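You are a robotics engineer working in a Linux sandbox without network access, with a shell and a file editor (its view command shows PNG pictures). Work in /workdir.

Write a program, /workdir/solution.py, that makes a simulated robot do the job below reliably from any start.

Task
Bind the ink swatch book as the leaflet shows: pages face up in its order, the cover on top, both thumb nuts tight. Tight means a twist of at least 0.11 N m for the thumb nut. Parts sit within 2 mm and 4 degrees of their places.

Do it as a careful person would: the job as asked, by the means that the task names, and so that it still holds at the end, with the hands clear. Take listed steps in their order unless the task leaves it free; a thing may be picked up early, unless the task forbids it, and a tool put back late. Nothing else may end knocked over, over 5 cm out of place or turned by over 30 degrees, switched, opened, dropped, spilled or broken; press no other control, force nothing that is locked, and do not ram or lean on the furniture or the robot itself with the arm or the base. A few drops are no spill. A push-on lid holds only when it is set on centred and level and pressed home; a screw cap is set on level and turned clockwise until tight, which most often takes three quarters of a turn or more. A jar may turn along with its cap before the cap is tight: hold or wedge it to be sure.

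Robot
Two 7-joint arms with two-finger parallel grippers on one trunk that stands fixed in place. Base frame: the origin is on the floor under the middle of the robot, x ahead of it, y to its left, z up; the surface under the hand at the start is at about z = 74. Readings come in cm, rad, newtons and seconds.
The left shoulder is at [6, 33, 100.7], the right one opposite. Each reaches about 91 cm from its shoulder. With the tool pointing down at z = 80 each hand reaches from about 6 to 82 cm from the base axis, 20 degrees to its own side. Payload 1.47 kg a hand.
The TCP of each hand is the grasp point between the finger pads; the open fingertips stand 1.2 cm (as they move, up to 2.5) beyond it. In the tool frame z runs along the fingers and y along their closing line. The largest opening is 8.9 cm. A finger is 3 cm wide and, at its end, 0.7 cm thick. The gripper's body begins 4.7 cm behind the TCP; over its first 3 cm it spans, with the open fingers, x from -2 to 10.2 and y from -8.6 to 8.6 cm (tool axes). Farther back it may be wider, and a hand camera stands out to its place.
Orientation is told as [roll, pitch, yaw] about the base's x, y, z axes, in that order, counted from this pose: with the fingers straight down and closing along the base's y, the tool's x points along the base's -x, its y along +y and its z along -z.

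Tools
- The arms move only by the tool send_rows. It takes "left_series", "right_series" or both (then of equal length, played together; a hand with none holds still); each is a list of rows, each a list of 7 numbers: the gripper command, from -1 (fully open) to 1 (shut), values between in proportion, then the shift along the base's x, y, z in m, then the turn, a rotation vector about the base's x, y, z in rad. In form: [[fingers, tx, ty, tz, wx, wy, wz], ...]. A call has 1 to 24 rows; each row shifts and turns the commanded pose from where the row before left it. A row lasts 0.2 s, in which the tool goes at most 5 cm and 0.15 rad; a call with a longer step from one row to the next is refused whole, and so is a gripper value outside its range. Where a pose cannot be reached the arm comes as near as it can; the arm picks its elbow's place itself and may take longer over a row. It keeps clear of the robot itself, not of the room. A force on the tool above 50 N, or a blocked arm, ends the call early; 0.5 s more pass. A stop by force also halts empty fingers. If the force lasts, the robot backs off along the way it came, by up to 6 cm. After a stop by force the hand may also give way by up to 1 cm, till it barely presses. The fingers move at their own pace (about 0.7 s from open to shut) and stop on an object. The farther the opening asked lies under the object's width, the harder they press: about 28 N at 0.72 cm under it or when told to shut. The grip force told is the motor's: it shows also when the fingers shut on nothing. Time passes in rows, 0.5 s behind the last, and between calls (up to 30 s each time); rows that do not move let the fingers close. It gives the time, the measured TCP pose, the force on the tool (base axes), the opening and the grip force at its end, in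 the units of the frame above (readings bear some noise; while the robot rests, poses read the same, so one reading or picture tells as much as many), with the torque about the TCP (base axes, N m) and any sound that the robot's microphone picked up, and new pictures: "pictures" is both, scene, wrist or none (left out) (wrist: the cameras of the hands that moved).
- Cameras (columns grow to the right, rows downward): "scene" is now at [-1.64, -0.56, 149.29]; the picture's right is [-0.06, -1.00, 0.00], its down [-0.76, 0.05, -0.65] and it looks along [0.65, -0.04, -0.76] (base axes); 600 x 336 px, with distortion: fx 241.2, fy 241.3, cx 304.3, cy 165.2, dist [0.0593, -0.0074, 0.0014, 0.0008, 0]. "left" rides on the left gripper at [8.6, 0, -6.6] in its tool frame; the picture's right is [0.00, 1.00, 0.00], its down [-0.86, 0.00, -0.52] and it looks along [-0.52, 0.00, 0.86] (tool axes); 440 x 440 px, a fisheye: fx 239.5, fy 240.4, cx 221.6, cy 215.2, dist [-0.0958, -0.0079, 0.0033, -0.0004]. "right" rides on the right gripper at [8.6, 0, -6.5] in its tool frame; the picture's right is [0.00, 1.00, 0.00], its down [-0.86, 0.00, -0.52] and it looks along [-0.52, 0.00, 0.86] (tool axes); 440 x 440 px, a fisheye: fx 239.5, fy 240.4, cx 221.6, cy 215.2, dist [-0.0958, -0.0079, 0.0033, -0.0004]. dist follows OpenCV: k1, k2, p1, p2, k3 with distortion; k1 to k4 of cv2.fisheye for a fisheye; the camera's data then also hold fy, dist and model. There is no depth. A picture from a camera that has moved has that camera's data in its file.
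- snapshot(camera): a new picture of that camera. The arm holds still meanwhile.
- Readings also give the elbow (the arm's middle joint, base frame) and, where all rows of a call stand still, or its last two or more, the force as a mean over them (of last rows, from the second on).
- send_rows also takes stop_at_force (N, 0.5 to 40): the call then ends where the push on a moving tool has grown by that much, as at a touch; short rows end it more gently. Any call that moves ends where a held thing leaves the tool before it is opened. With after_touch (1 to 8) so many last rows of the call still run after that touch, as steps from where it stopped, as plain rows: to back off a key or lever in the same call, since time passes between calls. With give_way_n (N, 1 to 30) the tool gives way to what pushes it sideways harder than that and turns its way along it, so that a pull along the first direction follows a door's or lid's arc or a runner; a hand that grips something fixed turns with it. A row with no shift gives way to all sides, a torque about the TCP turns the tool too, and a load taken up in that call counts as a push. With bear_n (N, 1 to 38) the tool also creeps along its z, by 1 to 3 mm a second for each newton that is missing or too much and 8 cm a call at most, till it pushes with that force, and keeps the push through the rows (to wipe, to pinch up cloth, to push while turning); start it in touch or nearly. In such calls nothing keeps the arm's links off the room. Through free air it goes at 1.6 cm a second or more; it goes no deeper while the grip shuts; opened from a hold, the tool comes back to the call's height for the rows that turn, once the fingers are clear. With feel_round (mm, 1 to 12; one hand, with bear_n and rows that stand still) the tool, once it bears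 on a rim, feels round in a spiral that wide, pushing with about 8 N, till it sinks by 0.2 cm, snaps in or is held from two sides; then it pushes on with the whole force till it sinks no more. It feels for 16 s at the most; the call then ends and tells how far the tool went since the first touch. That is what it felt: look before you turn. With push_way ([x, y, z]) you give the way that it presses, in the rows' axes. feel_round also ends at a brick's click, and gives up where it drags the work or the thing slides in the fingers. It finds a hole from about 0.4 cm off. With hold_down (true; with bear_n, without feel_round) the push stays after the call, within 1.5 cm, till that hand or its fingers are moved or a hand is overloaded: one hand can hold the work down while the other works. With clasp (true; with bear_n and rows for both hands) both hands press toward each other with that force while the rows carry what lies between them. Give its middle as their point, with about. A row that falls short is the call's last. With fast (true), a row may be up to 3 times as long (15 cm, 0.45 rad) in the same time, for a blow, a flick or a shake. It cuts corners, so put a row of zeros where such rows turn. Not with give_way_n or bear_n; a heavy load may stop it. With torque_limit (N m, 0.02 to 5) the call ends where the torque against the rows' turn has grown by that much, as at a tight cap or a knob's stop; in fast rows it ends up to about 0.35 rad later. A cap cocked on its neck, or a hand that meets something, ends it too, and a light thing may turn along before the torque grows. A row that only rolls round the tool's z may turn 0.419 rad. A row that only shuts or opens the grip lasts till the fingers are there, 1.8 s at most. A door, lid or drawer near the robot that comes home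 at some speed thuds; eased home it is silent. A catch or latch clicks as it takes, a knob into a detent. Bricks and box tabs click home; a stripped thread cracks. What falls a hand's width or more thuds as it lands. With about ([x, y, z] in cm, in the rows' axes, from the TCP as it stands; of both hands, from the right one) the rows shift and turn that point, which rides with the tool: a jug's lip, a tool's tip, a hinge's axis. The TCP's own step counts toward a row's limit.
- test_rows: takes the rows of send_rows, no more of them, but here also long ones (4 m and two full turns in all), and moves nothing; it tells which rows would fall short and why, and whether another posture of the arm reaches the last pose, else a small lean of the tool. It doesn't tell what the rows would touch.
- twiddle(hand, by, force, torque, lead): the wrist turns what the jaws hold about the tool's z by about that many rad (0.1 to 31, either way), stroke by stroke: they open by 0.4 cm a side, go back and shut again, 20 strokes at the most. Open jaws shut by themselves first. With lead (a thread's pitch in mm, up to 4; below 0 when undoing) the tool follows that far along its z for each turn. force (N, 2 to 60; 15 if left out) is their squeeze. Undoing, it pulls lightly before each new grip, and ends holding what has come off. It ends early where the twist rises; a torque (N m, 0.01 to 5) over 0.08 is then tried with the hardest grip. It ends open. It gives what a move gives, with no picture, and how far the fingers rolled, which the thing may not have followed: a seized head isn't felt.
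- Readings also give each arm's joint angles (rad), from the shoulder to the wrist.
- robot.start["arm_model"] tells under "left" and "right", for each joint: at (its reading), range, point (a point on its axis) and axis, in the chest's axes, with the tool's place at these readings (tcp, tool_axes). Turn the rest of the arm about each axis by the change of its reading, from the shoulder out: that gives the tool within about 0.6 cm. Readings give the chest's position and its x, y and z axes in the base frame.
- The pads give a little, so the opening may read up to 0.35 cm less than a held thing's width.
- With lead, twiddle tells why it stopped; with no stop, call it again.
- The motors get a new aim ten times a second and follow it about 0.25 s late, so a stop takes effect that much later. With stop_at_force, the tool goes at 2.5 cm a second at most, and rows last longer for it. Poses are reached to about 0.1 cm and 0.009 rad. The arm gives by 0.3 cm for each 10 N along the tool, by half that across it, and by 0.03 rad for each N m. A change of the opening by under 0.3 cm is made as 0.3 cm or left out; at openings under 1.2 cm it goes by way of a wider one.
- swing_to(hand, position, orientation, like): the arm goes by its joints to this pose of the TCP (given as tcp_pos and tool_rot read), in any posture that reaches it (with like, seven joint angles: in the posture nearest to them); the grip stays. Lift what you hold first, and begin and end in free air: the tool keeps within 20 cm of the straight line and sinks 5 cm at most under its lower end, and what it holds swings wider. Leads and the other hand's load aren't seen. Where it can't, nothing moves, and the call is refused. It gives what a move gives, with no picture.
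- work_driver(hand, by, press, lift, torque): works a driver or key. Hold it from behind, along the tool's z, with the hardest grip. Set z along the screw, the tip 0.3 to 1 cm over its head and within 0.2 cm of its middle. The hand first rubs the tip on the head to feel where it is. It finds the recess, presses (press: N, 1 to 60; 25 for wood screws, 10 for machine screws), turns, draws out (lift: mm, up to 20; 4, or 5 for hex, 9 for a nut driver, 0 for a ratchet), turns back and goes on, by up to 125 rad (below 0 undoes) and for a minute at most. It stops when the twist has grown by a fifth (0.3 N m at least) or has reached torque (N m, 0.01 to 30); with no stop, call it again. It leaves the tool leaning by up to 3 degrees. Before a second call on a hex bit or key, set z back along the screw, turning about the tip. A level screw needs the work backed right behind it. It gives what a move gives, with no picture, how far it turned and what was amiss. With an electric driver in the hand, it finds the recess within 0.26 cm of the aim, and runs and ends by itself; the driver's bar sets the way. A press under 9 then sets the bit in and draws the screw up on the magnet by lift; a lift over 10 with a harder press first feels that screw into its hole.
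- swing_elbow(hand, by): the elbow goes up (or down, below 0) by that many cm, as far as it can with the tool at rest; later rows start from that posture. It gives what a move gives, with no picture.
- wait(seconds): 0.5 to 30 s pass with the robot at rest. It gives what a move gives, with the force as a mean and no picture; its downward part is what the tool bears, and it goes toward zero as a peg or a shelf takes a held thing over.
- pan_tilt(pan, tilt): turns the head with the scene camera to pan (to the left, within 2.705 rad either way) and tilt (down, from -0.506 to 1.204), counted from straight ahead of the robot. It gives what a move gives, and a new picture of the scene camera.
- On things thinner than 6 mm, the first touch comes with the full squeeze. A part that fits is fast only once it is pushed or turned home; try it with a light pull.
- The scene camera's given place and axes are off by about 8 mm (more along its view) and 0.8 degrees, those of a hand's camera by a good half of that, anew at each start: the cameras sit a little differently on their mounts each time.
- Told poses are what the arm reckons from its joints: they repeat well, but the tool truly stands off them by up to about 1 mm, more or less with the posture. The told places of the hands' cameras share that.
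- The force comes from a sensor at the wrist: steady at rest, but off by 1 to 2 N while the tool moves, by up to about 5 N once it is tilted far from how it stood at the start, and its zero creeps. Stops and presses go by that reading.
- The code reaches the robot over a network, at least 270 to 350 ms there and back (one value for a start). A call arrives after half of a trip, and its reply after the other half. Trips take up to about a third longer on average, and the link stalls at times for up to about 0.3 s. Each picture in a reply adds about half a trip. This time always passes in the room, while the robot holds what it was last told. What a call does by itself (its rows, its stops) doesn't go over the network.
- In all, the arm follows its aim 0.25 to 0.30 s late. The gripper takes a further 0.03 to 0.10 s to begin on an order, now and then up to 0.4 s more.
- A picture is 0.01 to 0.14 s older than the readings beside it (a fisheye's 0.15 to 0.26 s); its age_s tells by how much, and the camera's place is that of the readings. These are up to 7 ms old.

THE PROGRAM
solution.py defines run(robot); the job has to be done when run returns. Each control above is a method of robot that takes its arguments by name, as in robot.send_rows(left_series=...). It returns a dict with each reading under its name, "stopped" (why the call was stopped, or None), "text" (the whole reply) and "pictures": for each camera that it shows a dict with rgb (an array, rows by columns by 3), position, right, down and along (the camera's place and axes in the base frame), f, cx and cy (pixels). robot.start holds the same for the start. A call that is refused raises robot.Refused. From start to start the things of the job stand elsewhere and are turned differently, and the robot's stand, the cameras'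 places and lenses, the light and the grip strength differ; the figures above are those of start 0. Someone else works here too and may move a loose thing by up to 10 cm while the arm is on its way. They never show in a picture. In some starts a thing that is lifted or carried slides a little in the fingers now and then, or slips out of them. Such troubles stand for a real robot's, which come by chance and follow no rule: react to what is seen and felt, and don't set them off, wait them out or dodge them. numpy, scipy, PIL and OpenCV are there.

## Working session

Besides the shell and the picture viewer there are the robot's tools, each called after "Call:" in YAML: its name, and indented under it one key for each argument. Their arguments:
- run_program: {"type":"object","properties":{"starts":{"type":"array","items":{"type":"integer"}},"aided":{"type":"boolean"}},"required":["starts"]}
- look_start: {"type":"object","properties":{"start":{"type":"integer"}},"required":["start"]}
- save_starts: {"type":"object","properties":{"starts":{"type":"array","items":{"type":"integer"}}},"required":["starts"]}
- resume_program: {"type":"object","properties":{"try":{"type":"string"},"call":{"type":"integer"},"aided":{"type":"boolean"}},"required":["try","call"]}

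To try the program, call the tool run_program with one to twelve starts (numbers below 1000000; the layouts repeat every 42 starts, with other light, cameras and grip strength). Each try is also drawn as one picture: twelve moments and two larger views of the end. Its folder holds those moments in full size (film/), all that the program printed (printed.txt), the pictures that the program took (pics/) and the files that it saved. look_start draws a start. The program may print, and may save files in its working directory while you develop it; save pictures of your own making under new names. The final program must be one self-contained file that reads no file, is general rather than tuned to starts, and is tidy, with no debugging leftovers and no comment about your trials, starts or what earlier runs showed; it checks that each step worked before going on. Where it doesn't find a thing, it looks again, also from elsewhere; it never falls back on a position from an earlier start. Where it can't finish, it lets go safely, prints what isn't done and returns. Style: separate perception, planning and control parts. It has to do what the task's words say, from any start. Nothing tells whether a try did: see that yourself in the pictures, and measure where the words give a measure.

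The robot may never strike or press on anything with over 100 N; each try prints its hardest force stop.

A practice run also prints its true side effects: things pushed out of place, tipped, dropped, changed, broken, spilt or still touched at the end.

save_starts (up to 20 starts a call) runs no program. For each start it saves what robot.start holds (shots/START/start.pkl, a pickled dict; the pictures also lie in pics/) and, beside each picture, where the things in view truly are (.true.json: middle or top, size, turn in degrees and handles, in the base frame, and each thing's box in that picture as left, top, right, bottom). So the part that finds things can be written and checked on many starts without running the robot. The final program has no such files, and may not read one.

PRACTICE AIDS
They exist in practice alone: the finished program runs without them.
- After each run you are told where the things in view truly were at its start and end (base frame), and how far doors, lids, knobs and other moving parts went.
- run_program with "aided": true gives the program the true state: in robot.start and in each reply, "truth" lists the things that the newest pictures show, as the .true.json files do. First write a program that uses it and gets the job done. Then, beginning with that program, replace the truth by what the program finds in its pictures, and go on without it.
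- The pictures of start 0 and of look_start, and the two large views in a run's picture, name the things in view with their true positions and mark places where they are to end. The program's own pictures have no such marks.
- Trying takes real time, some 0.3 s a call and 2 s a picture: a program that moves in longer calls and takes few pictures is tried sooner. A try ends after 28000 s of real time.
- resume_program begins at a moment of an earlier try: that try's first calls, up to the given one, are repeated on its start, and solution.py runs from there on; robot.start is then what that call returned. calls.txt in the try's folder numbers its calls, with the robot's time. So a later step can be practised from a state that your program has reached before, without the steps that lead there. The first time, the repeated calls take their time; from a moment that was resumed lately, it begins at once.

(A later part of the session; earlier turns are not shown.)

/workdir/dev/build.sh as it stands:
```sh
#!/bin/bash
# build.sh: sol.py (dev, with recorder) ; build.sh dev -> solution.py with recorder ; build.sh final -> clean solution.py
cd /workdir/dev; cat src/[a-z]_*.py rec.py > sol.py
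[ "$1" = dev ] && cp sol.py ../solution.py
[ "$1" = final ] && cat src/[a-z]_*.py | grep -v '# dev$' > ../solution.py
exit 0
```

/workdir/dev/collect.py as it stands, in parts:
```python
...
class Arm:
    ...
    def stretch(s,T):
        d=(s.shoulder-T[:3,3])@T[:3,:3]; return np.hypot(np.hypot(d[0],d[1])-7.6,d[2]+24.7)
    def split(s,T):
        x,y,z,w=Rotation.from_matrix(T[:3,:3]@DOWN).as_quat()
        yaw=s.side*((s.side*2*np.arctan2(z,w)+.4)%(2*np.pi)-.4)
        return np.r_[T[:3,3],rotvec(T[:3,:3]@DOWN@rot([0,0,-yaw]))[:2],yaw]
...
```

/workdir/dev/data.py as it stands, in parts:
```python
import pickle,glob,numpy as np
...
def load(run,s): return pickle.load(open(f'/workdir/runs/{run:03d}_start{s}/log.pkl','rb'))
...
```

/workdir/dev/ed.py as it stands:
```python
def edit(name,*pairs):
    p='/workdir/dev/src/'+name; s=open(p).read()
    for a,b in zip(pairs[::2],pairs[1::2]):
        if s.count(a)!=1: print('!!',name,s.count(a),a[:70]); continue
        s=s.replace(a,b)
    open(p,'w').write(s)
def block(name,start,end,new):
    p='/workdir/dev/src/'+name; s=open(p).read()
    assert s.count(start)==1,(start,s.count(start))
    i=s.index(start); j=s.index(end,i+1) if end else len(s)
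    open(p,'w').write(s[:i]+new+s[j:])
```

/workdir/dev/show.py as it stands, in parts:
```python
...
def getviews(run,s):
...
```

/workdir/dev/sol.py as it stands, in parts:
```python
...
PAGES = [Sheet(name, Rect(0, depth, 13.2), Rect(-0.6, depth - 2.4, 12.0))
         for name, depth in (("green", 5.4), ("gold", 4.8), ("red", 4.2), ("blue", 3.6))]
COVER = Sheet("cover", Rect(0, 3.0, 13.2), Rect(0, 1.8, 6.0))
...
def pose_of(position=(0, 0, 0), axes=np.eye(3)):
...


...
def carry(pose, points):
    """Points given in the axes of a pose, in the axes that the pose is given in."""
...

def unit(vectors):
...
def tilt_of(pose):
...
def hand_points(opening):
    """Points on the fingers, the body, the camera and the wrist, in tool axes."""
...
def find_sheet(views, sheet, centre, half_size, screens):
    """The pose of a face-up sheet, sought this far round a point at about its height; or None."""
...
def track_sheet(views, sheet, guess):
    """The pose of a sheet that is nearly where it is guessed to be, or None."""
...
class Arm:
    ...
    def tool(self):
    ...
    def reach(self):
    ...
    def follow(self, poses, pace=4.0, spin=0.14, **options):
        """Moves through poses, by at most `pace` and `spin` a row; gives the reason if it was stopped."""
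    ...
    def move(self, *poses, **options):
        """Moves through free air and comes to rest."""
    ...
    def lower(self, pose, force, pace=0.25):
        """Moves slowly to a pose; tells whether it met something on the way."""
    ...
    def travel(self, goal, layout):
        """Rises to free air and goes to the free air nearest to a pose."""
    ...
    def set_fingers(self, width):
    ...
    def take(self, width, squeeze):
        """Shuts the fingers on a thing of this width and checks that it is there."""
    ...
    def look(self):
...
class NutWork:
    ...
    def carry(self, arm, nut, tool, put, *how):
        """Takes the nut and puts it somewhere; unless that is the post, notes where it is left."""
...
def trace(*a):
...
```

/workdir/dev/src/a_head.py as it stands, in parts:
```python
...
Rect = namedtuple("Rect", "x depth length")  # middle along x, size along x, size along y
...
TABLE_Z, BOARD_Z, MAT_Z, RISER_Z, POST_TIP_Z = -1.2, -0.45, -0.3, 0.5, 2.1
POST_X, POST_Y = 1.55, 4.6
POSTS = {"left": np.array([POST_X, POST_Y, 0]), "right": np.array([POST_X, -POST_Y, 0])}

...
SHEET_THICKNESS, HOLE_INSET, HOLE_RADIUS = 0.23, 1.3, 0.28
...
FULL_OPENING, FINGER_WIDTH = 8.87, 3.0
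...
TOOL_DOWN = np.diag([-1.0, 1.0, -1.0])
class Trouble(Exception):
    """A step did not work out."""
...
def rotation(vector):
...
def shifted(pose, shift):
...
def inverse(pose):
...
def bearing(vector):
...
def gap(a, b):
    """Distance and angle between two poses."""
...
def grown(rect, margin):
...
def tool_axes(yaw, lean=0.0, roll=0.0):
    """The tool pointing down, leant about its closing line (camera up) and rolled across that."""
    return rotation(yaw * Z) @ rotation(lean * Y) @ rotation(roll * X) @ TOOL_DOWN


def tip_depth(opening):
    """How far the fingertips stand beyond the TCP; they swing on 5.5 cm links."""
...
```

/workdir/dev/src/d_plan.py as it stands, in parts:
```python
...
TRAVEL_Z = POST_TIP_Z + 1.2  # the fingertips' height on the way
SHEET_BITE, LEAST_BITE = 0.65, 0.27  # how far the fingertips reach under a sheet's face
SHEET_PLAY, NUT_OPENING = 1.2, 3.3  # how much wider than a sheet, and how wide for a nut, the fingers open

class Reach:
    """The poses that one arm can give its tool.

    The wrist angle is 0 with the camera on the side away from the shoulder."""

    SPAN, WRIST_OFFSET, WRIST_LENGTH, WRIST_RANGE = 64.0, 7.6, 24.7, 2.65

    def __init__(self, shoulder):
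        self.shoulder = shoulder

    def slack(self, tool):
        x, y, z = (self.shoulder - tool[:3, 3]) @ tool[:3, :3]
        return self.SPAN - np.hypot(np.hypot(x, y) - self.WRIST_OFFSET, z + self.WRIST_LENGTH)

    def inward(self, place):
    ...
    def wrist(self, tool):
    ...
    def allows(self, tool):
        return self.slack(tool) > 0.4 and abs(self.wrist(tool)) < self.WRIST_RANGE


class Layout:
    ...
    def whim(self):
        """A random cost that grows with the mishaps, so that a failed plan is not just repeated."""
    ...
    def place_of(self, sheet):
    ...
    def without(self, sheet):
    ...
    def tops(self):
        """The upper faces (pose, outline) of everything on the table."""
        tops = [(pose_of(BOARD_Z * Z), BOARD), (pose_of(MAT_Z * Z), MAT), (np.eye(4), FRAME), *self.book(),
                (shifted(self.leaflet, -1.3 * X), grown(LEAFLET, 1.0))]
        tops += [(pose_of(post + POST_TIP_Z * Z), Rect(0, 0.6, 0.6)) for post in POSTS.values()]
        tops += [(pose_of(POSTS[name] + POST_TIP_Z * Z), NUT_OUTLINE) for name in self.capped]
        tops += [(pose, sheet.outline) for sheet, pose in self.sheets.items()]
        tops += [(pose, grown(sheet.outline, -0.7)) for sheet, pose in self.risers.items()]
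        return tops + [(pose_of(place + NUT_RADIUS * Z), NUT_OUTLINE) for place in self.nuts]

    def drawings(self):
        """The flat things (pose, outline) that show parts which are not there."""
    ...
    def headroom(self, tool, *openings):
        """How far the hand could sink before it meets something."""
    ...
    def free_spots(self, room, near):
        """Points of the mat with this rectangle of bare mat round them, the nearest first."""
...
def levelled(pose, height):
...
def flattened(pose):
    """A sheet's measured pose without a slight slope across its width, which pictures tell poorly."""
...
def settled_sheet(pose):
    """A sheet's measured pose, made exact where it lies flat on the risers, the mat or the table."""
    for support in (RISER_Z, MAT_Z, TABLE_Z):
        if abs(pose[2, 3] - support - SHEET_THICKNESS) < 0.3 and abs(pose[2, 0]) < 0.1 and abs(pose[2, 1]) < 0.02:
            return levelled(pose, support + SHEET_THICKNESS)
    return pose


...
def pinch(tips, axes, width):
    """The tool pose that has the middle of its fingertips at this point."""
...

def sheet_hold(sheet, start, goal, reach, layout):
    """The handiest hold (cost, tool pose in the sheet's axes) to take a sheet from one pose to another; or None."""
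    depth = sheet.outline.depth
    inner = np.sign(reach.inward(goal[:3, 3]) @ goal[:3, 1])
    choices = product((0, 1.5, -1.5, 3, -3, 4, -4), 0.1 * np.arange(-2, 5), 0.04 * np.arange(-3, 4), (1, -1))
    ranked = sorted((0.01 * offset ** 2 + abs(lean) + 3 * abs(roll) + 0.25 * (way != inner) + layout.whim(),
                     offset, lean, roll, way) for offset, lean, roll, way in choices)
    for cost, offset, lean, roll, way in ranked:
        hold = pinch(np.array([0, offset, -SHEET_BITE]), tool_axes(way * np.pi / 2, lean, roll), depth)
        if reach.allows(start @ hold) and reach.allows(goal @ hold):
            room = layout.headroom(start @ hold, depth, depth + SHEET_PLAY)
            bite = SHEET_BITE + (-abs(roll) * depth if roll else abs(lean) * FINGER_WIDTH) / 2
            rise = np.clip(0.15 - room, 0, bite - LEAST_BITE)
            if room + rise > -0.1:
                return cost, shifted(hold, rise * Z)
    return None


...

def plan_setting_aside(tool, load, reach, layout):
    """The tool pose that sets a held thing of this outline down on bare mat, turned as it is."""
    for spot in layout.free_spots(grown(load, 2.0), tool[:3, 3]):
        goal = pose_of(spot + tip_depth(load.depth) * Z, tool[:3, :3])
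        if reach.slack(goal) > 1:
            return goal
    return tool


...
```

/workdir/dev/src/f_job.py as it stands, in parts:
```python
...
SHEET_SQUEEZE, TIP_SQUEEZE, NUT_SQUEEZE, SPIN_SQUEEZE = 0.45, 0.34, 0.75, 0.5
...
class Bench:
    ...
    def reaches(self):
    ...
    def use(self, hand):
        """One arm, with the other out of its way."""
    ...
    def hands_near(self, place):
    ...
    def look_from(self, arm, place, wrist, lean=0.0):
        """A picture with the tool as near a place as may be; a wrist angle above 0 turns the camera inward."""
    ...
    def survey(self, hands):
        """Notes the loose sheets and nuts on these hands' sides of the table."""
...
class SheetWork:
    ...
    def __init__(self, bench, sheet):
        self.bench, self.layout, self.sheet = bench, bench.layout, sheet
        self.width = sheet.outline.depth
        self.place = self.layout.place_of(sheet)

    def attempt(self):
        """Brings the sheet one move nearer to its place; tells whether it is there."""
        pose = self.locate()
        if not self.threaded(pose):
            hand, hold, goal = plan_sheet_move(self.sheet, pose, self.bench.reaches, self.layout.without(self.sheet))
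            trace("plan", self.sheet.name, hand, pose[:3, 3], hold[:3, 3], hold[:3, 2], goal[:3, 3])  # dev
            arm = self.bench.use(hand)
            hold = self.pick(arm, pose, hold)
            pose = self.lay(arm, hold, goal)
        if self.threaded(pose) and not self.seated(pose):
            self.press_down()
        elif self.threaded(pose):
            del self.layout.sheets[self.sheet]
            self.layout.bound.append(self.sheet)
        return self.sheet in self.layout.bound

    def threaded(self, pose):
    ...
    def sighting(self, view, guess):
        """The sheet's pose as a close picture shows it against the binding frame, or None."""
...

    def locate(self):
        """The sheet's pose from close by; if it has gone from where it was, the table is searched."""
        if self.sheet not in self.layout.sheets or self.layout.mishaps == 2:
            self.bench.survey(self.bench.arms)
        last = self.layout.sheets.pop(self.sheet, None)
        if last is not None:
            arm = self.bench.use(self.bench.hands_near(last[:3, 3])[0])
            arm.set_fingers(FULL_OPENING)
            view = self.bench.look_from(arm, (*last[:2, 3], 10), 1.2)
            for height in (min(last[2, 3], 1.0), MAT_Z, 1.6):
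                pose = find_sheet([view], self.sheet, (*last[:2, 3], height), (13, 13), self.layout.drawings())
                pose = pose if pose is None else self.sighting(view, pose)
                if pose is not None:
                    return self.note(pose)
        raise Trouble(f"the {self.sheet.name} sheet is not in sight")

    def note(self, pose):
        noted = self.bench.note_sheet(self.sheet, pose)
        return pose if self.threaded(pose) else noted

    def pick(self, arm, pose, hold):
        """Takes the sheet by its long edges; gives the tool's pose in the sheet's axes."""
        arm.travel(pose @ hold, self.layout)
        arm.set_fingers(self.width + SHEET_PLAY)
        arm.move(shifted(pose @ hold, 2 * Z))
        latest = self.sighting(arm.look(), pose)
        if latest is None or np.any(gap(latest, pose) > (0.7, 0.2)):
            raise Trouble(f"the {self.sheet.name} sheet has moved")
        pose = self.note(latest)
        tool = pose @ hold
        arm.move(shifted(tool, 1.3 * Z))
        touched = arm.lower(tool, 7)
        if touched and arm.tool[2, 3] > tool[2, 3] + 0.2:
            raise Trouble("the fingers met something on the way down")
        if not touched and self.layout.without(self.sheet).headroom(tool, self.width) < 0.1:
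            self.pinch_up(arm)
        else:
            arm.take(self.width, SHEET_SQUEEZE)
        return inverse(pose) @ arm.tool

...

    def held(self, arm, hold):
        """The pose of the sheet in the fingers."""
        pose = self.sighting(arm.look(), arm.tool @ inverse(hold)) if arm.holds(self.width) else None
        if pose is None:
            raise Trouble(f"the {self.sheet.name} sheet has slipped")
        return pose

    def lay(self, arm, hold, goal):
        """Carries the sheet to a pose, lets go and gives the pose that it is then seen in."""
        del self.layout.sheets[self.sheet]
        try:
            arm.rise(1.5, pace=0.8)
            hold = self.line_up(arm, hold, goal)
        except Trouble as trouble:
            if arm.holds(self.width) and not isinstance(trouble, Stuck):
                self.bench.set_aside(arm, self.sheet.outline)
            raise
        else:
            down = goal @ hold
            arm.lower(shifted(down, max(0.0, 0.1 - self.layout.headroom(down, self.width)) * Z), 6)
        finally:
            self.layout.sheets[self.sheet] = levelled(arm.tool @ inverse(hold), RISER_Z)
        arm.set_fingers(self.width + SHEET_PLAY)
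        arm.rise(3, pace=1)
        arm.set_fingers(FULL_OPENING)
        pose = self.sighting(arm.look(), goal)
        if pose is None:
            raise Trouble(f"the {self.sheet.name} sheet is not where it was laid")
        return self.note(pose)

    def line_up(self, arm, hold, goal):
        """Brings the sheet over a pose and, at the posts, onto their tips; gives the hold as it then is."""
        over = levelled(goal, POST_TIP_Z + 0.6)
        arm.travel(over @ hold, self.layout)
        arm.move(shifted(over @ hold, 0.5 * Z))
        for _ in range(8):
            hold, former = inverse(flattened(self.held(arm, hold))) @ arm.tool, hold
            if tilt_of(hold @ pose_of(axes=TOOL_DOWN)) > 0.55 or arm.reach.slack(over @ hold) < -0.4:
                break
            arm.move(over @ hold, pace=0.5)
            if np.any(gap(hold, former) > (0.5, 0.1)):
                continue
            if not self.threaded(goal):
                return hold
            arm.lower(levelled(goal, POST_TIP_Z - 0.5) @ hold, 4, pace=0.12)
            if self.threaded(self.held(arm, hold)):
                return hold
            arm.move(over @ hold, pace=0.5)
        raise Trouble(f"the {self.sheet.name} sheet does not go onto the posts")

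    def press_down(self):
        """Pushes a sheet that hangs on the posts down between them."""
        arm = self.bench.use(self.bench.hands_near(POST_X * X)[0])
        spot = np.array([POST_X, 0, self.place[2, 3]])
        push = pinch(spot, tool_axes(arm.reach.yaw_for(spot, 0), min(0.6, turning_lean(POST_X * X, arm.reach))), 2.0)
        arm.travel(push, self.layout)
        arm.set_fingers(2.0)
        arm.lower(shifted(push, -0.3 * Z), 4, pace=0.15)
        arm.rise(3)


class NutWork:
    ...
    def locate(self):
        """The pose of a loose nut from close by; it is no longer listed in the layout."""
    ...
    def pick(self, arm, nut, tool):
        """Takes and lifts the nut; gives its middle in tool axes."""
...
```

```bash
cd /workdir/dev; cat > /tmp/b.py <<'E'
import sys; sys.path.insert(0,'/workdir/dev')
from show import *
R=pickle.load(open('/tmp/R.pkl','rb'))
out=[]
for name,i,s,T,q,e in R:
    sh=np.array([6,33*s,100.7])
    x,y,z=(sh-T[:3,3])@T[:3,:3]
    across,back=np.hypot(x,y)-7.6,-(z+24.7)
    d=np.hypot(across,back)
    U,F=29.7,35.1
    w=np.arccos(np.clip((F*F+d*d-U*U)/(2*F*d),-1,1))
    bend=np.arctan2(across,back)-w
    out.append((bend,q[5],q[4],d))
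out=np.array(out)
for lo in np.arange(-0.2,2.4,0.1):
    m=(out[:,0]>=lo)&(out[:,0]<lo+.1)
    if m.sum(): print('%.1f'%lo,m.sum(),np.percentile(out[m,1],[0,5,50,95,100]),np.abs(out[m,2]).max())
for (name,i,s,T,q,e),o in zip(R,out):
    if name=='019_start119' and i in(230,234,235): print(o)
E
python3 /tmp/b.py; python3 -c "import mujoco; print(mujoco.__version__)"
```

```text
-0.2 4 [-0.597 -0.597 -0.562 -0.525 -0.525] 0.956
0.2 12 [-0.003 -0.002  0.077  0.204  0.204] 0.958
0.3 49 [0.091 0.092 0.168 0.264 0.295] 0.904
0.4 49 [0.18  0.191 0.26  0.307 0.426] 0.848
0.5 14 [0.293 0.3   0.347 0.471 0.471] 0.78
0.6 12 [0.4   0.4   0.453 0.631 0.796] 1.021
0.7 107 [0.482 0.491 0.595 0.655 0.833] 1.019
0.8 726 [0.576 0.599 0.66  0.771 1.098] 1.11
0.9 1168 [0.679 0.695 0.757 0.867 1.058] 1.033
1.0 1437 [0.775 0.791 0.852 0.93  1.037] 0.766
1.1 3012 [0.876 0.892 0.96  1.098 1.218] 0.918
1.2 3890 [0.976 0.986 1.047 1.164 1.234] 0.908
1.3 4038 [1.07  1.089 1.152 1.243 1.318] 0.859
1.4 966 [1.169 1.176 1.197 1.269 1.347] 0.709
1.5 107 [1.276 1.285 1.323 1.371 1.375] 0.585
1.6 62 [1.375 1.382 1.443 1.459 1.468] 0.143
[ 0.314  0.091  0.105 38.324]
[ 0.321  0.099  0.108 38.26 ]
[ 0.321  0.099  0.103 38.262]
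3.10.0
```

```bash
cd /workdir/dev; cat tnut.py; cat tplan.py; cat > drops.py <<'E'
# own small physics model: resting poses of sheets that fall on the way
import mujoco, pickle
from sol import *
ALL=PAGES+[COVER]; HOME=dict(green=(3.65,-18),gold=(-11.55,-18),red=(4.25,18),blue=(-3.47,-18),cover=(-3.15,18))
def box(c,s,extra=''): return f'<geom type="box" pos="{c[0]/100} {c[1]/100} {c[2]/100}" size="{s[0]/200} {s[1]/200} {s[2]/200}" {extra}/>'
def scene(k):
    g=box((-1.95,0,-.75),(28,54,.9))+box((0,0,-2.2),(100,100,2))+box((0,0,-.15),(8.2,15.7,.3))
    for y in (4.6,-4.6): g+=f'<geom type="cylinder" pos=".0155 {y/100} .0105" size=".002 .0105"/>'
    for i,s in enumerate(ALL):
        x,y=HOME[s.name]; d=s.outline.depth
        for b in (3,-3): g+=box((x,y+b,.1),(d-.8,.8,.8))
        if i<k: g+=box((2.85-d/2,0,.23*i+.115),(d,13.2,.23))
        else: g+=f'<body name="{s.name}" pos="{x/100} {y/100} .00616"><freejoint/>{box((0,0,0),(d,13.2,.23),"density=\'700\'")}</body>'
    return mujoco.MjModel.from_xml_string(f'<mujoco><option timestep=".001" cone="elliptic"/><default><geom friction=".7" solref=".005 1"/></default><worldbody>{g}</worldbody></mujoco>')
rng=np.random.default_rng(1); out=[]
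for k,s in enumerate(ALL):
    m=scene(k)
    for n in range(80):
        d=mujoco.MjData(m); a=np.array(HOME[s.name]); b=np.array([2.85-s.outline.depth/2,0]); f=rng.uniform(.05,1)
        d.qpos[:3]=np.r_[a+(b-a)*f+rng.normal(size=2)*.3,3.7]/100; d.qvel[:2]=unit(b-a)*rng.uniform(.05,.2); d.qvel[3:6]=rng.normal(size=3)*[1,2,.5]
        d.qpos[3:7]=np.roll(Rotation.from_rotvec(rng.normal(size=3)*.04).as_quat(),1)
        mujoco.mj_step(m,d,1500); P={}
        for t in ALL[k:]:
            B=d.body(t.name); P[t.name]=pose_of(B.xpos*100,B.xmat.reshape(3,3).copy())@pose_of(.115*Z)
        out.append((k,f,P))
pickle.dump(out,open('drops.pkl','wb'))
for k in range(5):
    r=np.array([[abs(np.arcsin(P[ALL[k].name][2,0])),tilt_of(P[ALL[k].name])] for kk,f,P in out if kk==k])
    print(ALL[k].name,np.histogram(r[:,0],[0,.02,.1,.2,.3,.4,.6,.9,2])[0],(r[:,1]>1.5).sum())
E
python3 drops.py
```

```text
from sol import *
import time
def ax(a): 
    a=unit(np.array(a,float)); v=np.cross(Z,a); return rotation(unit(v)*np.arccos(a[2])) if np.linalg.norm(v)>1e-6 else (np.eye(3) if a[2]>0 else rotation(np.pi*X))
C=[((63.45,-4.5),(5.359,28.33,-.2),(-.06,1,0)),((63.45,.5),(13.177,23.06,-.15),(1,.04,0)),((63.45,.5),(-18.34,18.48,-.8),(0,0,-1)),((63.45,.5),(-9,16,.1),(0,0,-1)),((63.45,.5),(-17,7.6,-.2),(1,0,0)),((63.45,.5),(-17,7.6,-.2),(-1,0,0)),((68.45,10.5),(-17,24.8,-.2),(1,0,0)),((68.45,10.5),(-17,24.8,-.2),(-1,0,0)),((63.45,.5),(-9,16,.7),(.6,.8,0)),((63.45,.5),(-9,16,.7),(1,-.3,0)),((63.45,.5),(-9,16,.7),(-1,.3,0))]
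for b,p,a in C:
    F=np.array([*b,75.2]); R={h:Reach(np.array([6,33*s,100.7])-F) for h,s in (('left',1),('right',-1))}
    L=Layout(); L.bound=PAGES+[COVER]; L.leaflet=pose_of((15.5,-5,TABLE_Z),rotation(-LEAFLET_SLOPE*Y))
    nut=pose_of(p,ax(a)); t=time.time()
    for h in R:
        r=plan_righting(nut,R[h],L)
        if r is None: print(p,a,h,None); continue
        c,tool,rel=r; g=plan_staging(nut,tool,rel,h,R,L); n2=g@inverse(tool)@nut
        print(p,a,h,'cost %.2f wrist %.1f lean %.2f'%(c,R[h].wrist(tool),np.arcsin(tool[2,0])),'held',carry(inverse(tool),nut[:3,3]),'rel %.2f'%rel,'wrist %.1f'%R[h].wrist(g),'nut',n2[:3,3],'tilt %.0f'%np.degrees(tilt_of(n2)),'%.1fs'%(time.time()-t))
from sol import *
import time
REL={'green':(5.6,-18),'gold':(-9.6,-18),'blue':(-1.5,-18),'red':(6.2,18),'cover':(-1.2,18)}
for bx,by in [(61.5,-9.5),(61.5,10.5),(66.5,-9.5),(66.5,-4.5),(66.5,.5),(66.5,10.5),(71.5,-9.5),(71.5,.5),(71.5,10.5)]:
    F=np.array([bx+1.95,by,75.2]); R={h:Reach(np.array([6,33*s,100.7])-F) for h,s in (('left',1),('right',-1))}
    L=Layout()
    for sh in PAGES+[COVER]:
        L.sheets[sh]=pose_of((REL[sh.name][0]-1.95,REL[sh.name][1],.7)); L.risers[sh]=shifted(L.sheets[sh],-.2*Z)
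    print(bx,by,[[turning_lean(p,r) for r in R.values()] for p in POSTS.values()],end=' ')
    t=time.time()
    for sh in PAGES+[COVER]:
        try:
            h,hold,g=plan_sheet_move(sh,L.sheets[sh],R,L.without(sh))
            tip=carry(hold,[0,0,tip_depth(sh.outline.depth)])
            print('|',sh.name[:2],h[0],'%.1f %.2f'%(tip[1],tip[2]),hold[:2,2].round(2),int(np.sign(hold[1,0])),'relay%s'%g[:2,3] if g[2,3]<0 else '',end='')
        except Trouble as e: print('|',sh.name,'NONE',end='')
        del L.sheets[sh]; L.bound.append(sh)
    print(' %.1fs'%(time.time()-t))
green [55  1  1  0  0 15  8  0] 0
gold [26  9 14 17  1 13  0  0] 0
red [53  2  0  1  1  6 15  2] 0
blue [58  0  0  0  0 17  5  0] 0
cover [52  0  0  0  5 19  4  0] 0
```

```bash
cd /workdir/dev; cat > /tmp/a.py <<'E'
import sys,glob,pickle,re,numpy as np
for f in sorted(glob.glob('/workdir/runs/01[2-9]*/log.pkl')):
    log,notes=pickle.load(open(f,'rb'))
    B=[n for n in notes if n[1]=='look']
    if not B: continue
    B=B[-1][3][:3,3]
    for i,(n,kw,o) in enumerate(log):
        s=o.get('stopped')
        if s and 'left the tool' in s:
            hand='left' if 'left_series' in kw else 'right'
            w=log[i-1][2].get(hand+'_opening')
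            if w and w>2.5 and len(kw[hand+'_series'])>3:
                for x in o.get('truth',[]):
                    if 'swatch' in x['name'] and abs(x['size'][1]-w)<.2: print(f.split('/')[-2],i,s[:18],len(kw[hand+'_series']),x['name'],(x['centre']-B).round(1),x['yaw'],x['tilt'])
E
python3 /tmp/a.py
```

```text
014_start68 117 stopped in row 7 ( 8 red swatch page [2.4 7.5 1.5] -88.0 14
014_start68 152 stopped in row 7 ( 8 blue swatch page [-1.4 -6.2  0.8] -93.0 19
017_start106 161 stopped in row 4 ( 8 swatch book cover [-2.4 17.1  0.6] -91.0 0
019_start119 95 stopped in row 6 ( 9 gold swatch page [ -6.1 -10.1   0.5] -90.0 16
019_start119 264 stopped in row 3 ( 5 gold swatch page [-6.7 -4.  -0.2] -92.0 0
019_start124 139 stopped in row 6 ( 8 blue swatch page [ -1.2 -10.5   0.7] -88.0 1
```

```bash
cd /workdir/dev; python3 tplan.py > /tmp/tplan_old.txt; python3 tnut.py > /tmp/tnut_old.txt; cat > /tmp/e.py <<'E'
import sys; sys.path.insert(0,'/workdir/dev')
from ed import *
edit('a_head.py',
'''    """The tool pointing down, leant about its closing line (camera up) and rolled across that."""
    return rotation(yaw * Z) @ rotation(lean * Y) @ rotation(roll * X) @ TOOL_DOWN''',
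'''    """The tool pointing down, leant about its closing line (camera up) and rolled across that."""
    return rotation(yaw * Z) @ rotation(roll * X) @ rotation(lean * Y) @ TOOL_DOWN''',
'''POST_X, POST_Y = 1.55, 4.6
''','''RISER_Y, RISER_WIDTH = 3.0, 0.8  # a sheet lies on two such bars at first
POST_X, POST_Y = 1.55, 4.6
''')
edit('d_plan.py',
'''SHEET_BITE, LEAST_BITE = 0.65, 0.27''','''SHEET_BITE, LEAST_BITE = 0.65, 0.12''',
'''

class Reach:''','''
# Which hand takes a sheet to what pose, with the tool's pose in the sheet's axes.
SheetMove = namedtuple("SheetMove", "cost hand hold goal")


class Reach:''',
'''    SPAN, WRIST_OFFSET, WRIST_LENGTH, WRIST_RANGE = 64.0, 7.6, 24.7, 2.65
''','''    UPPER_ARM, FOREARM, SPAN = 29.7, 35.1, 64.0
    WRIST_OFFSET, WRIST_LENGTH, WRIST_RANGE = 7.6, 24.7, 2.65
''',
'''    def slack(self, tool):
        x, y, z = (self.shoulder - tool[:3, 3]) @ tool[:3, :3]
        return self.SPAN - np.hypot(np.hypot(x, y) - self.WRIST_OFFSET, z + self.WRIST_LENGTH)
''','''    def stretch(self, tool):
        """The way from the shoulder to the wrist, along and across the tool."""
        x, y, z = (tool[:3, 3] - self.shoulder) @ tool[:3, :3]
        return z - self.WRIST_LENGTH, np.hypot(x, y) - self.WRIST_OFFSET

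    def slack(self, tool):
        return self.SPAN - np.hypot(*self.stretch(tool))

    def bend(self, tool):
        """The angle between forearm and tool; the arm moves badly when they are nearly in line."""
        length = np.hypot(*self.stretch(tool))
        cosine = (self.FOREARM ** 2 + length ** 2 - self.UPPER_ARM ** 2) / (2 * self.FOREARM * length)
        return bearing(self.stretch(tool)) - np.arccos(min(cosine, 1))
''',
'''        return self.slack(tool) > 0.4 and abs(self.wrist(tool)) < self.WRIST_RANGE''',
'''        return self.slack(tool) > 0.4 and self.bend(tool) > 0.5 and abs(self.wrist(tool)) < self.WRIST_RANGE''',
'''        tops += [(pose, grown(sheet.outline, -0.7)) for sheet, pose in self.risers.items()]
''','''        tops += [(pose @ pose_of(y * Y), Rect(0, sheet.outline.depth - RISER_WIDTH, RISER_WIDTH))
                 for sheet, pose in self.risers.items() for y in (RISER_Y, -RISER_Y)]
''',
'''        if abs(pose[2, 3] - support - SHEET_THICKNESS) < 0.3 and abs(pose[2, 0]) < 0.1 and abs(pose[2, 1]) < 0.02:
''','''        if abs(pose[2, 3] - support - SHEET_THICKNESS) < 0.25 and abs(pose[2, 0]) < 0.05 and abs(pose[2, 1]) < 0.015:
''')
block('d_plan.py','def sheet_hold(','def plan_setting_aside','''def span(sheet, hold):
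    """How far apart the fingers are on a sheet."""
    return np.abs(hold[:3, 1]) @ (sheet.outline.depth, 0, SHEET_THICKNESS)


def sheet_move(sheet, start, goal, reaches, layout):
    """The handiest way to take a sheet from one pose to another; its cost is infinite if there is none."""
    rolls = np.r_[0.04 * np.arange(-3, 4), np.arcsin(start[2, 0]) * np.array([0.6, 0.8, 1])]
    choices = product((0, 1, -1, 2, -2, 3, -3, 4.5, -4.5), 0.1 * np.arange(-2, 5), np.unique(rolls), (1, -1))
    ranked = sorted((0.015 * offset ** 2 + abs(lean) + 2 * abs(roll) + layout.whim(), offset, lean, roll, way)
                    for offset, lean, roll, way in choices)
    threading = shifted(goal, (POST_TIP_Z - 0.2 - goal[2, 3]) * Z)
    best = SheetMove(np.inf, None, None, goal)
    for least_cost, offset, lean, roll, way in ranked:
        if least_cost > best.cost:
            break
        axes = tool_axes(way * np.pi / 2, lean, way * roll)
        width = span(sheet, axes)
        hold = pinch(offset * Y + (SHEET_BITE + abs(np.sin(roll)) * sheet.outline.depth / 2) * axes[:, 2], axes, width)
        hands = [hand for hand, reach in reaches.items() if reach.allows(start @ hold) and reach.allows(goal @ hold)]
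        if not hands:
            continue
        room = min(layout.headroom(start @ hold, width, width + SHEET_PLAY), layout.headroom(threading @ hold, width))
        if SHEET_BITE + room + abs(lean) * FINGER_WIDTH / 2 < LEAST_BITE:
            continue
        rise = max(0.0, 0.15 - room)
        for hand in hands:
            camera_outward = way * reaches[hand].inward(goal[:3, 3]) @ goal[:3, 1] < 0
            cost = least_cost + 2.5 * rise + 0.25 * camera_outward + 0.1 / (1 + reaches[hand].slack(start @ hold))
            if cost < best.cost:
                best = SheetMove(cost, hand, hold @ pose_of(-rise * Z), goal)
    return best


def plan_sheet_move(sheet, start, reaches, layout):
    """A sheet's next move: to its place, or first onto the mat, where it can be taken better."""
    place = layout.place_of(sheet)
    best = sheet_move(sheet, start, place, reaches, layout)
    middle = np.mean([reach.shoulder for reach in reaches.values()], 0) * Y - 10 * X
    room = Rect(0, sheet.outline.depth + 3.2, sheet.outline.length + 1)
    for spot in layout.free_spots(room, middle)[:24:4] if best.cost > 1.5 else []:
        flat = pose_of(spot + SHEET_THICKNESS * Z)
        relay = sheet_move(sheet, start, flat @ pose_of(axes=rotation(-np.arcsin(start[2, 0]) * Y)), reaches, layout)
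        if relay.cost < np.inf and sheet_move(sheet, flat, place, reaches, layout).cost < np.inf:
            return relay if relay.cost + 0.8 < best.cost else best
    if best.cost == np.inf:
        raise Trouble(f"neither hand can take the {sheet.name} sheet")
    return best


''')
edit('f_job.py',
'''        self.width = sheet.outline.depth
''','''        self.width = sheet.outline.depth  # between the fingers
''',
'''            hand, hold, goal = plan_sheet_move(self.sheet, pose, self.bench.reaches, self.layout.without(self.sheet))
            trace("plan", self.sheet.name, hand, pose[:3, 3], hold[:3, 3], hold[:3, 2], goal[:3, 3])  # dev
            arm = self.bench.use(hand)
            hold = self.pick(arm, pose, hold)
            pose = self.lay(arm, hold, goal)
''','''            move = plan_sheet_move(self.sheet, pose, self.bench.reaches, self.layout.without(self.sheet))
            trace("plan", self.sheet.name, move.hand, move.cost, pose[:3, 3], pose[2, :2], move.hold[:3, 3], move.hold[:3, 2], move.goal[:3, 3])  # dev
            arm, self.width = self.bench.use(move.hand), span(self.sheet, move.hold)
            pose = self.lay(arm, self.pick(arm, pose, move.hold), move.goal)
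''')
block('f_job.py','''    def locate(self):
        """The sheet's pose''','    def note(self, pose)','''    def locate(self):
        """The sheet's pose from close by; if it has gone from where it was, the table is searched."""
        if self.sheet not in self.layout.sheets or self.layout.mishaps % 4 == 3:
            self.bench.survey(self.bench.arms)
        last = self.layout.sheets.pop(self.sheet, None)
        if last is not None:
            arm = self.bench.use(self.bench.hands_near(last[:3, 3])[0])
            arm.set_fingers(FULL_OPENING)
            view = self.bench.look_from(arm, (*last[:2, 3], 10), -0.4)
            for height in (min(last[2, 3], 1.0), MAT_Z, 1.6):
                pose = find_sheet([view], self.sheet, (*last[:2, 3], height), (13, 13), self.layout.drawings())
                if pose is not None:
                    pose = track_sheet([view, self.bench.look_from(arm, (*pose[:2, 3], 8), 1.4)], self.sheet, pose)
                if pose is not None:
                    return self.note(pose)
        raise Trouble(f"the {self.sheet.name} sheet is not in sight")

''')
block('f_job.py','''        pose = self.note(latest)
''','    def held(self','''        tool = self.note(pose @ levelled(inverse(pose) @ latest, 0.0)) @ hold
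        arm.move(shifted(tool, 1.3 * Z))
        touched = arm.lower(tool, 5)
        if touched and arm.tool[2, 3] > tool[2, 3] + 0.2:
            raise Trouble("the fingers met something on the way down")
        if self.layout.without(self.sheet).headroom(tool, self.width + SHEET_PLAY) < 0.45:
            self.pinch_up(arm)
        else:
            arm.take(self.width, SHEET_SQUEEZE)
        return hold @ inverse(tool) @ arm.tool

    def pinch_up(self, arm):
        """Feels for the surface under a sheet and closes in gently, lest the fingertips ride up on it."""
        arm.lower(shifted(arm.target, -0.75 * Z), 3, pace=0.07)
        arm.follow([shifted(arm.target, (tip_depth(self.width) - tip_depth(arm.opening) - 0.1) * Z)])
        for play in (TIP_SQUEEZE, 0):
            arm.set_fingers(self.width + play)
        arm.take(self.width, TIP_SQUEEZE)

''')
edit('f_job.py',
'''            hold = self.line_up(arm, hold, goal)
''','''            arm.travel(goal @ hold, self.layout)
            if self.threaded(goal):
                hold = self.thread(arm, hold)
''',
'''        arm.set_fingers(self.width + SHEET_PLAY)
        arm.rise(3, pace=1)
        arm.set_fingers(FULL_OPENING)
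        pose = self.sighting(arm.look(), goal)
''','''        arm.set_fingers(self.sheet.outline.depth + SHEET_PLAY)
        arm.rise(3, pace=1)
        arm.set_fingers(FULL_OPENING)
        pose = self.sighting(arm.look(), levelled(goal, goal[2, 3]))
''')
block('f_job.py','    def line_up(','    def press_down','''    def thread(self, arm, hold):
        """Lines the sheet up over the posts and lowers it onto their tips; gives the hold as it then is."""
        over = levelled(self.place, POST_TIP_Z + 0.6)
        arm.move(shifted(over @ hold, 0.5 * Z))
        for _ in range(8):
            hold, former = inverse(flattened(self.held(arm, hold))) @ arm.tool, hold
            if tilt_of(hold @ pose_of(axes=TOOL_DOWN)) > 0.55 or arm.reach.slack(over @ hold) < -0.4:
                break
            arm.move(over @ hold, pace=0.5)
            if np.any(gap(hold, former) > (0.5, 0.1)):
                continue
            arm.lower(levelled(self.place, POST_TIP_Z - 0.5) @ hold, 4, pace=0.12)
            if self.threaded(self.held(arm, hold)):
                return hold
            arm.move(over @ hold, pace=0.5)
        raise Trouble(f"the {self.sheet.name} sheet does not go onto the posts")

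''')
E
python3 /tmp/e.py; ./build.sh; sed -i 's/h,hold,g=plan_sheet_move/c,h,hold,g=plan_sheet_move/; s/\.7)); L.risers\[sh\]=shifted(L.sheets\[sh\],-.2\*Z)/.73)); L.risers[sh]=shifted(L.sheets[sh],-.23*Z)/' tplan.py; cat /tmp/tplan_old.txt; echo; python3 tplan.py; python3 tnut.py > /tmp/tnut_new.txt; diff <(sed 's/ [0-9.]*s$//' /tmp/tnut_old.txt) <(sed 's/ [0-9.]*s$//' /tmp/tnut_new.txt)
```

```text
61.5 -9.5 [[0, 0], [0.3, 0]] | gr r 0.0 -0.65 [0. 0.] 1 | go r 0.0 -0.65 [0. 0.] 1 | re l 3.0 -0.65 [0. 0.] -1 | bl r 0.0 -0.65 [0. 0.] 1 | co r 0.0 -0.65 [0. 0.] 1  0.1s
61.5 10.5 [[0, 0.45], [0, 0]] | gr r -3.0 -0.65 [0. 0.] 1 | go l 0.0 -0.65 [0. 0.] -1 | re l 0.0 -0.65 [0. 0.] -1 | bl l 0.0 -0.65 [0. 0.] -1 | co l 0.0 -0.65 [0. 0.] -1  0.1s
66.5 -9.5 [[0.3, 0], [inf, 0]] | gr r 0.0 -0.65 [0. 0.] 1 | go r 0.0 -0.65 [0. 0.] 1 | re l 3.0 -0.41 [-0.  -0.3] -1 | bl r 0.0 -0.65 [0. 0.] 1 | co r -3.0 -0.65 [0. 0.] 1  0.1s
66.5 -4.5 [[0.15, 0.15], [0.45, 0]] | gr r 0.0 -0.65 [0. 0.] 1 | go r 0.0 -0.65 [0. 0.] 1 | re l 3.0 -0.65 [-0.  -0.1] -1 | bl r 0.0 -0.65 [0. 0.] 1 | co l 1.5 -0.55 [-0.  -0.2] -1  0.1s
66.5 0.5 [[0, 0.3], [0.3, 0]] | gr r 0.0 -0.65 [0. 0.] 1 | go r -1.5 -0.65 [0. 0.] 1 | re l 0.0 -0.65 [0. 0.] -1 | bl r -1.5 -0.65 [0. 0.] 1 | co l 1.5 -0.65 [0. 0.] -1  0.1s
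66.5 10.5 [[0, inf], [0, 0.3]] | gr r -3.0 -0.41 [-0.   0.3] 1 | go l 0.0 -0.65 [0. 0.] -1 | re l 0.0 -0.65 [0. 0.] -1 | bl l 1.5 -0.65 [0. 0.] -1 | co l 0.0 -0.65 [0. 0.] -1  0.1s
71.5 -9.5 [[0.6, 0.3], [inf, 0.15]] | gr r -3.0 -0.65 [0. 0.] 1 | go r -3.0 -0.65 [0. 0.] 1 | re l 3.0 -0.52 [ 0.12 -0.1 ] -1 relay[-10.   9.]| bl r -1.5 -0.65 [-0.   0.1] 1 | co r -1.5 -0.27 [-0.    0.39] 1  0.4s
71.5 0.5 [[0.3, 0.6], [0.6, 0.3]] | gr r -3.0 -0.42 [0.04 0.2 ] 1 | go r -1.5 -0.37 [0.04 0.3 ] 1 | re l 1.5 -0.35 [ 0.04 -0.3 ] -1 | bl r -3.0 -0.34 [0.04 0.3 ] 1 | co l 3.0 -0.33 [ 0.04 -0.3 ] -1  0.2s
71.5 10.5 [[0.15, inf], [0.3, 0.6]] | gr r -3.0 -0.49 [0.08 0.2 ] 1 relay[-10.  -3.]| go l 1.5 -0.65 [0. 0.] -1 | re l 0.0 -0.65 [ 0.04 -0.  ] -1 | bl l 1.5 -0.41 [-0.  -0.3] -1 | co l 1.5 -0.65 [ 0.04 -0.  ] -1  0.4s

61.5 -9.5 [[0, 0], [0.3, 0]] | gr r 0.0 -0.65 [0. 0.] 1 | go r 0.0 -0.65 [0. 0.] 1 | re l 2.0 -0.65 [0. 0.] -1 | bl r 0.0 -0.65 [0. 0.] 1 | co r 0.0 -0.65 [0. 0.] 1  0.0s
61.5 10.5 [[0, 0.45], [0, 0]] | gr r -2.0 -0.65 [0. 0.] 1 | go l 0.0 -0.65 [0. 0.] -1 | re l 0.0 -0.65 [0. 0.] -1 | bl l 0.0 -0.65 [0. 0.] -1 | co l 0.0 -0.65 [0. 0.] -1  0.0s
66.5 -9.5 [[0.3, 0], [inf, 0]] | gr r 0.0 -0.65 [0. 0.] 1 | go r 0.0 -0.65 [0. 0.] 1 | re l 2.9 -0.44 [-0.  -0.3] -1 | bl r 0.0 -0.65 [0. 0.] 1 | co r -1.0 -0.71 [0.04 0.  ] 1  0.2s
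66.5 -4.5 [[0.15, 0.15], [0.45, 0]] | gr r 0.0 -0.65 [0. 0.] 1 | go r 0.0 -0.65 [0. 0.] 1 | re l 3.0 -0.73 [ 0.04 -0.  ] -1 | bl r 0.0 -0.65 [0. 0.] 1 | co l 4.5 -0.71 [ 0.04 -0.  ] -1  0.2s
66.5 0.5 [[0, 0.3], [0.3, 0]] | gr r 0.0 -0.65 [0. 0.] 1 | go r -1.0 -0.65 [0. 0.] 1 | re l 0.0 -0.65 [0. 0.] -1 | bl r -2.0 -0.65 [0. 0.] 1 | co l 1.0 -0.65 [0. 0.] -1  0.0s
66.5 10.5 [[0, inf], [0, 0.3]] | gr r -4.4 -0.58 [-0.   0.2] 1 | go l 0.0 -0.65 [0. 0.] -1 | re l 0.0 -0.65 [0. 0.] -1 | bl l 1.0 -0.65 [0. 0.] -1 | co l 0.0 -0.65 [0. 0.] -1  0.2s
71.5 -9.5 [[inf, 0.3], [inf, 0.15]] | gr r 0.0 -0.74 [0.04 0.  ] 1 | go r 0.0 -0.75 [0.04 0.  ] 1 | re l 4.5 -0.40 [ 0.12 -0.1 ] -1 relay[-10.   9.]| bl r -1.0 -0.72 [0.04 0.  ] 1 | co r -4.4 -0.40 [-0.   0.3] 1  0.8s
71.5 0.5 [[0.3, inf], [inf, 0.3]] | gr r -4.4 -0.44 [-0.   0.3] 1 | go r -4.4 -0.44 [-0.   0.3] 1 | re l 4.4 -0.48 [ 0.04 -0.2 ] -1 | bl r -4.4 -0.32 [-0.    0.39] 1 | co l 3.0 -0.42 [ 0.12 -0.1 ] -1  0.9s
71.5 10.5 [[0.15, inf], [0.3, inf]] | gr r -4.4 -0.32 [0.08 0.2 ] 1 relay[-10.  -4.]| go l 2.0 -0.65 [0. 0.] -1 | re l -0.0 -0.73 [ 0.04 -0.  ] -1 | bl l 4.4 -0.58 [-0.  -0.2] -1 | co l 1.0 -0.71 [ 0.04 -0.  ] -1  1.0s
11c11
< (-17, 7.6, -0.2) (-1, 0, 0) left cost 1.13 wrist -2.6 lean -0.30 held [0.    0.    2.099] rel 0.90 wrist -1.3 nut [-11.      8.      1.224] tilt 21
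---
> (-17, 7.6, -0.2) (-1, 0, 0) left cost 1.66 wrist -2.6 lean -0.00 held [-0.9    0.     1.899] rel 1.20 wrist -1.3 nut [-11.      8.      0.604] tilt 21
15c15
< (-17, 24.8, -0.2) (-1, 0, 0) left cost 2.21 wrist -0.1 lean 0.60 held [-0.6    0.     2.099] rel -0.30 wrist -0.1 nut [-11.      3.      0.803] tilt 38
---
> (-17, 24.8, -0.2) (-1, 0, 0) left cost 3.04 wrist -0.1 lean -0.15 held [0.6   0.    1.899] rel 0.00 wrist -0.1 nut [-11.      3.      0.842] tilt 99
21c21
< (-9, 16, 0.7) (-1, 0.3, 0) left cost 2.20 wrist 0.0 lean 0.60 held [-0.6    0.     2.099] rel -0.30 wrist 0.0 nut [-9.    16.     0.803] tilt 38
---
> (-9, 16, 0.7) (-1, 0.3, 0) left cost 2.32 wrist 0.0 lean -0.00 held [ 0.    -0.     1.899] rel 0.00 wrist 0.0 nut [-9.   16.    0.85] tilt 90
```

```bash
cd /workdir/dev; cat > /tmp/a.py <<'E'
import sys; sys.path.insert(0,'/workdir/dev')
from show import *
log,V=getviews(19,119); B=V[227][3]; h='right'
for i in range(228,238):
    n,kw,o=log[i]
    T=inverse(B)@pose_of(o[h+'_tcp_pos'],Rotation.from_euler('xyz',o[h+'_tool_rot']).as_matrix()@TOOL_DOWN)
    r=np.array(kw['right_series'])
    print(i,len(r),r[0,0].round(2),r[:,1:4].sum(0)*100,T[:3,3],o[h+'_ft_force'],o[h+'_wrist_torque'],o[h+'_opening'],o[h+'_gripper_force'],o[h+'_joint angles'],(o['stopped'] or '')[:20])
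    if i in(231,234,235): print(carry(T,hand_points(o[h+'_opening'])[:30])[[0,2,12,14,15,17,27,29]].T)
E
python3 /tmp/a.py
```

```text
228 2 -0.35 [ 0.024  0.032 -0.676] [ -6.823 -13.961   4.288] [-0.9, -0.5, 0.5] [0.03, -0.1, -0.03] 6.0 0.0 [-0.412, 0.483, 0.724, 2.292, 0.119, 0.122, -1.559] 
229 6 -0.35 [ 0.014 -0.01  -1.285] [ -6.783 -13.72    3.318] [-1.1, 3.3, 4.7] [0.12, 0.04, -0.14] 6.0 0.1 [-0.387, 0.515, 0.702, 2.286, 0.106, 0.098, -1.557] 
230 11 -0.35 [ 0.  -0.  -0.7] [ -6.783 -13.65    3.118] [-0.3, 2.2, 1.4] [0.06, -0.13, -0.12] 5.96 0.1 [-0.38, 0.518, 0.695, 2.286, 0.105, 0.091, -1.553] stopped in row 5 (ri
231 1 -0.35 [-0.   0.   0.1] [ -6.833 -13.721   3.238] [-0.5, 4.0, 1.0] [0.15, -0.09, -0.16] 5.96 0.2 [-0.391, 0.517, 0.703, 2.288, 0.106, 0.093, -1.557] 
[[ -3.255  -2.584  -3.615  -2.944  -8.966  -9.637  -9.326  -9.996]
 [-14.269 -14.261 -11.499 -11.49  -14.338 -14.347 -11.568 -11.576]
 [  1.689   1.889   2.783   2.983  -0.014  -0.214   1.08    0.88 ]]
232 2 -0.16 [0. 0. 0.] [ -6.943 -13.851   3.208] [-2.1, 1.8, 1.8] [0.12, 0.05, -0.09] 5.2 1.0 [-0.394, 0.515, 0.703, 2.286, 0.108, 0.108, -1.553] 
233 2 -0.08 [0. 0. 0.] [ -6.793 -13.96    3.228] [-0.6, -0.5, 0.6] [0.02, -0.05, -0.02] 4.81 0.0 [-0.401, 0.518, 0.709, 2.286, 0.106, 0.098, -1.56] 
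234 2 -0.01 [0. 0. 0.] [ -6.793 -13.95    3.248] [-0.6, -0.5, 0.7] [0.0, -0.04, -0.01] 4.55 10.0 [-0.403, 0.518, 0.71, 2.288, 0.108, 0.099, -1.562] 
[[ -3.836  -3.165  -4.19   -3.518  -8.2    -8.872  -8.554  -9.225]
 [-14.413 -14.406 -11.646 -11.639 -14.457 -14.464 -11.691 -11.697]
 [  1.279   1.477   2.384   2.582  -0.007  -0.204   1.098   0.9  ]]
235 3 -0.01 [-0.   0.   1.5] [ -6.773 -13.92    3.298] [-0.2, -0.9, 0.3] [0.12, -0.02, 0.03] 4.44 1.4 [-0.382, 0.51, 0.693, 2.286, 0.103, 0.099, -1.552] stopped in row 1 (ri
[[ -3.86   -3.189  -4.215  -3.544  -8.114  -8.785  -8.469  -9.14 ]
 [-14.4   -14.391 -11.622 -11.614 -14.452 -14.46  -11.674 -11.683]
 [  1.315   1.515   2.392   2.592   0.047  -0.152   1.124   0.924]]
236 4 -0.01 [-0.  0.  4.] [ -6.802 -13.971   7.328] [-0.7, -0.4, 0.6] [0.0, -0.06, -0.03] 4.32 0.0 [-0.473, 0.405, 0.792, 2.29, 0.145, 0.201, -1.55] 
237 5 -0.01 [-3.731 -1.444  8.   ] [-10.5   -15.476  15.269] [-1.1, -0.8, 0.5] [0.06, -0.11, -0.03] 4.32 0.1 [-0.909, 0.003, 1.222, 2.361, 0.644, 0.478, -1.861] 
```

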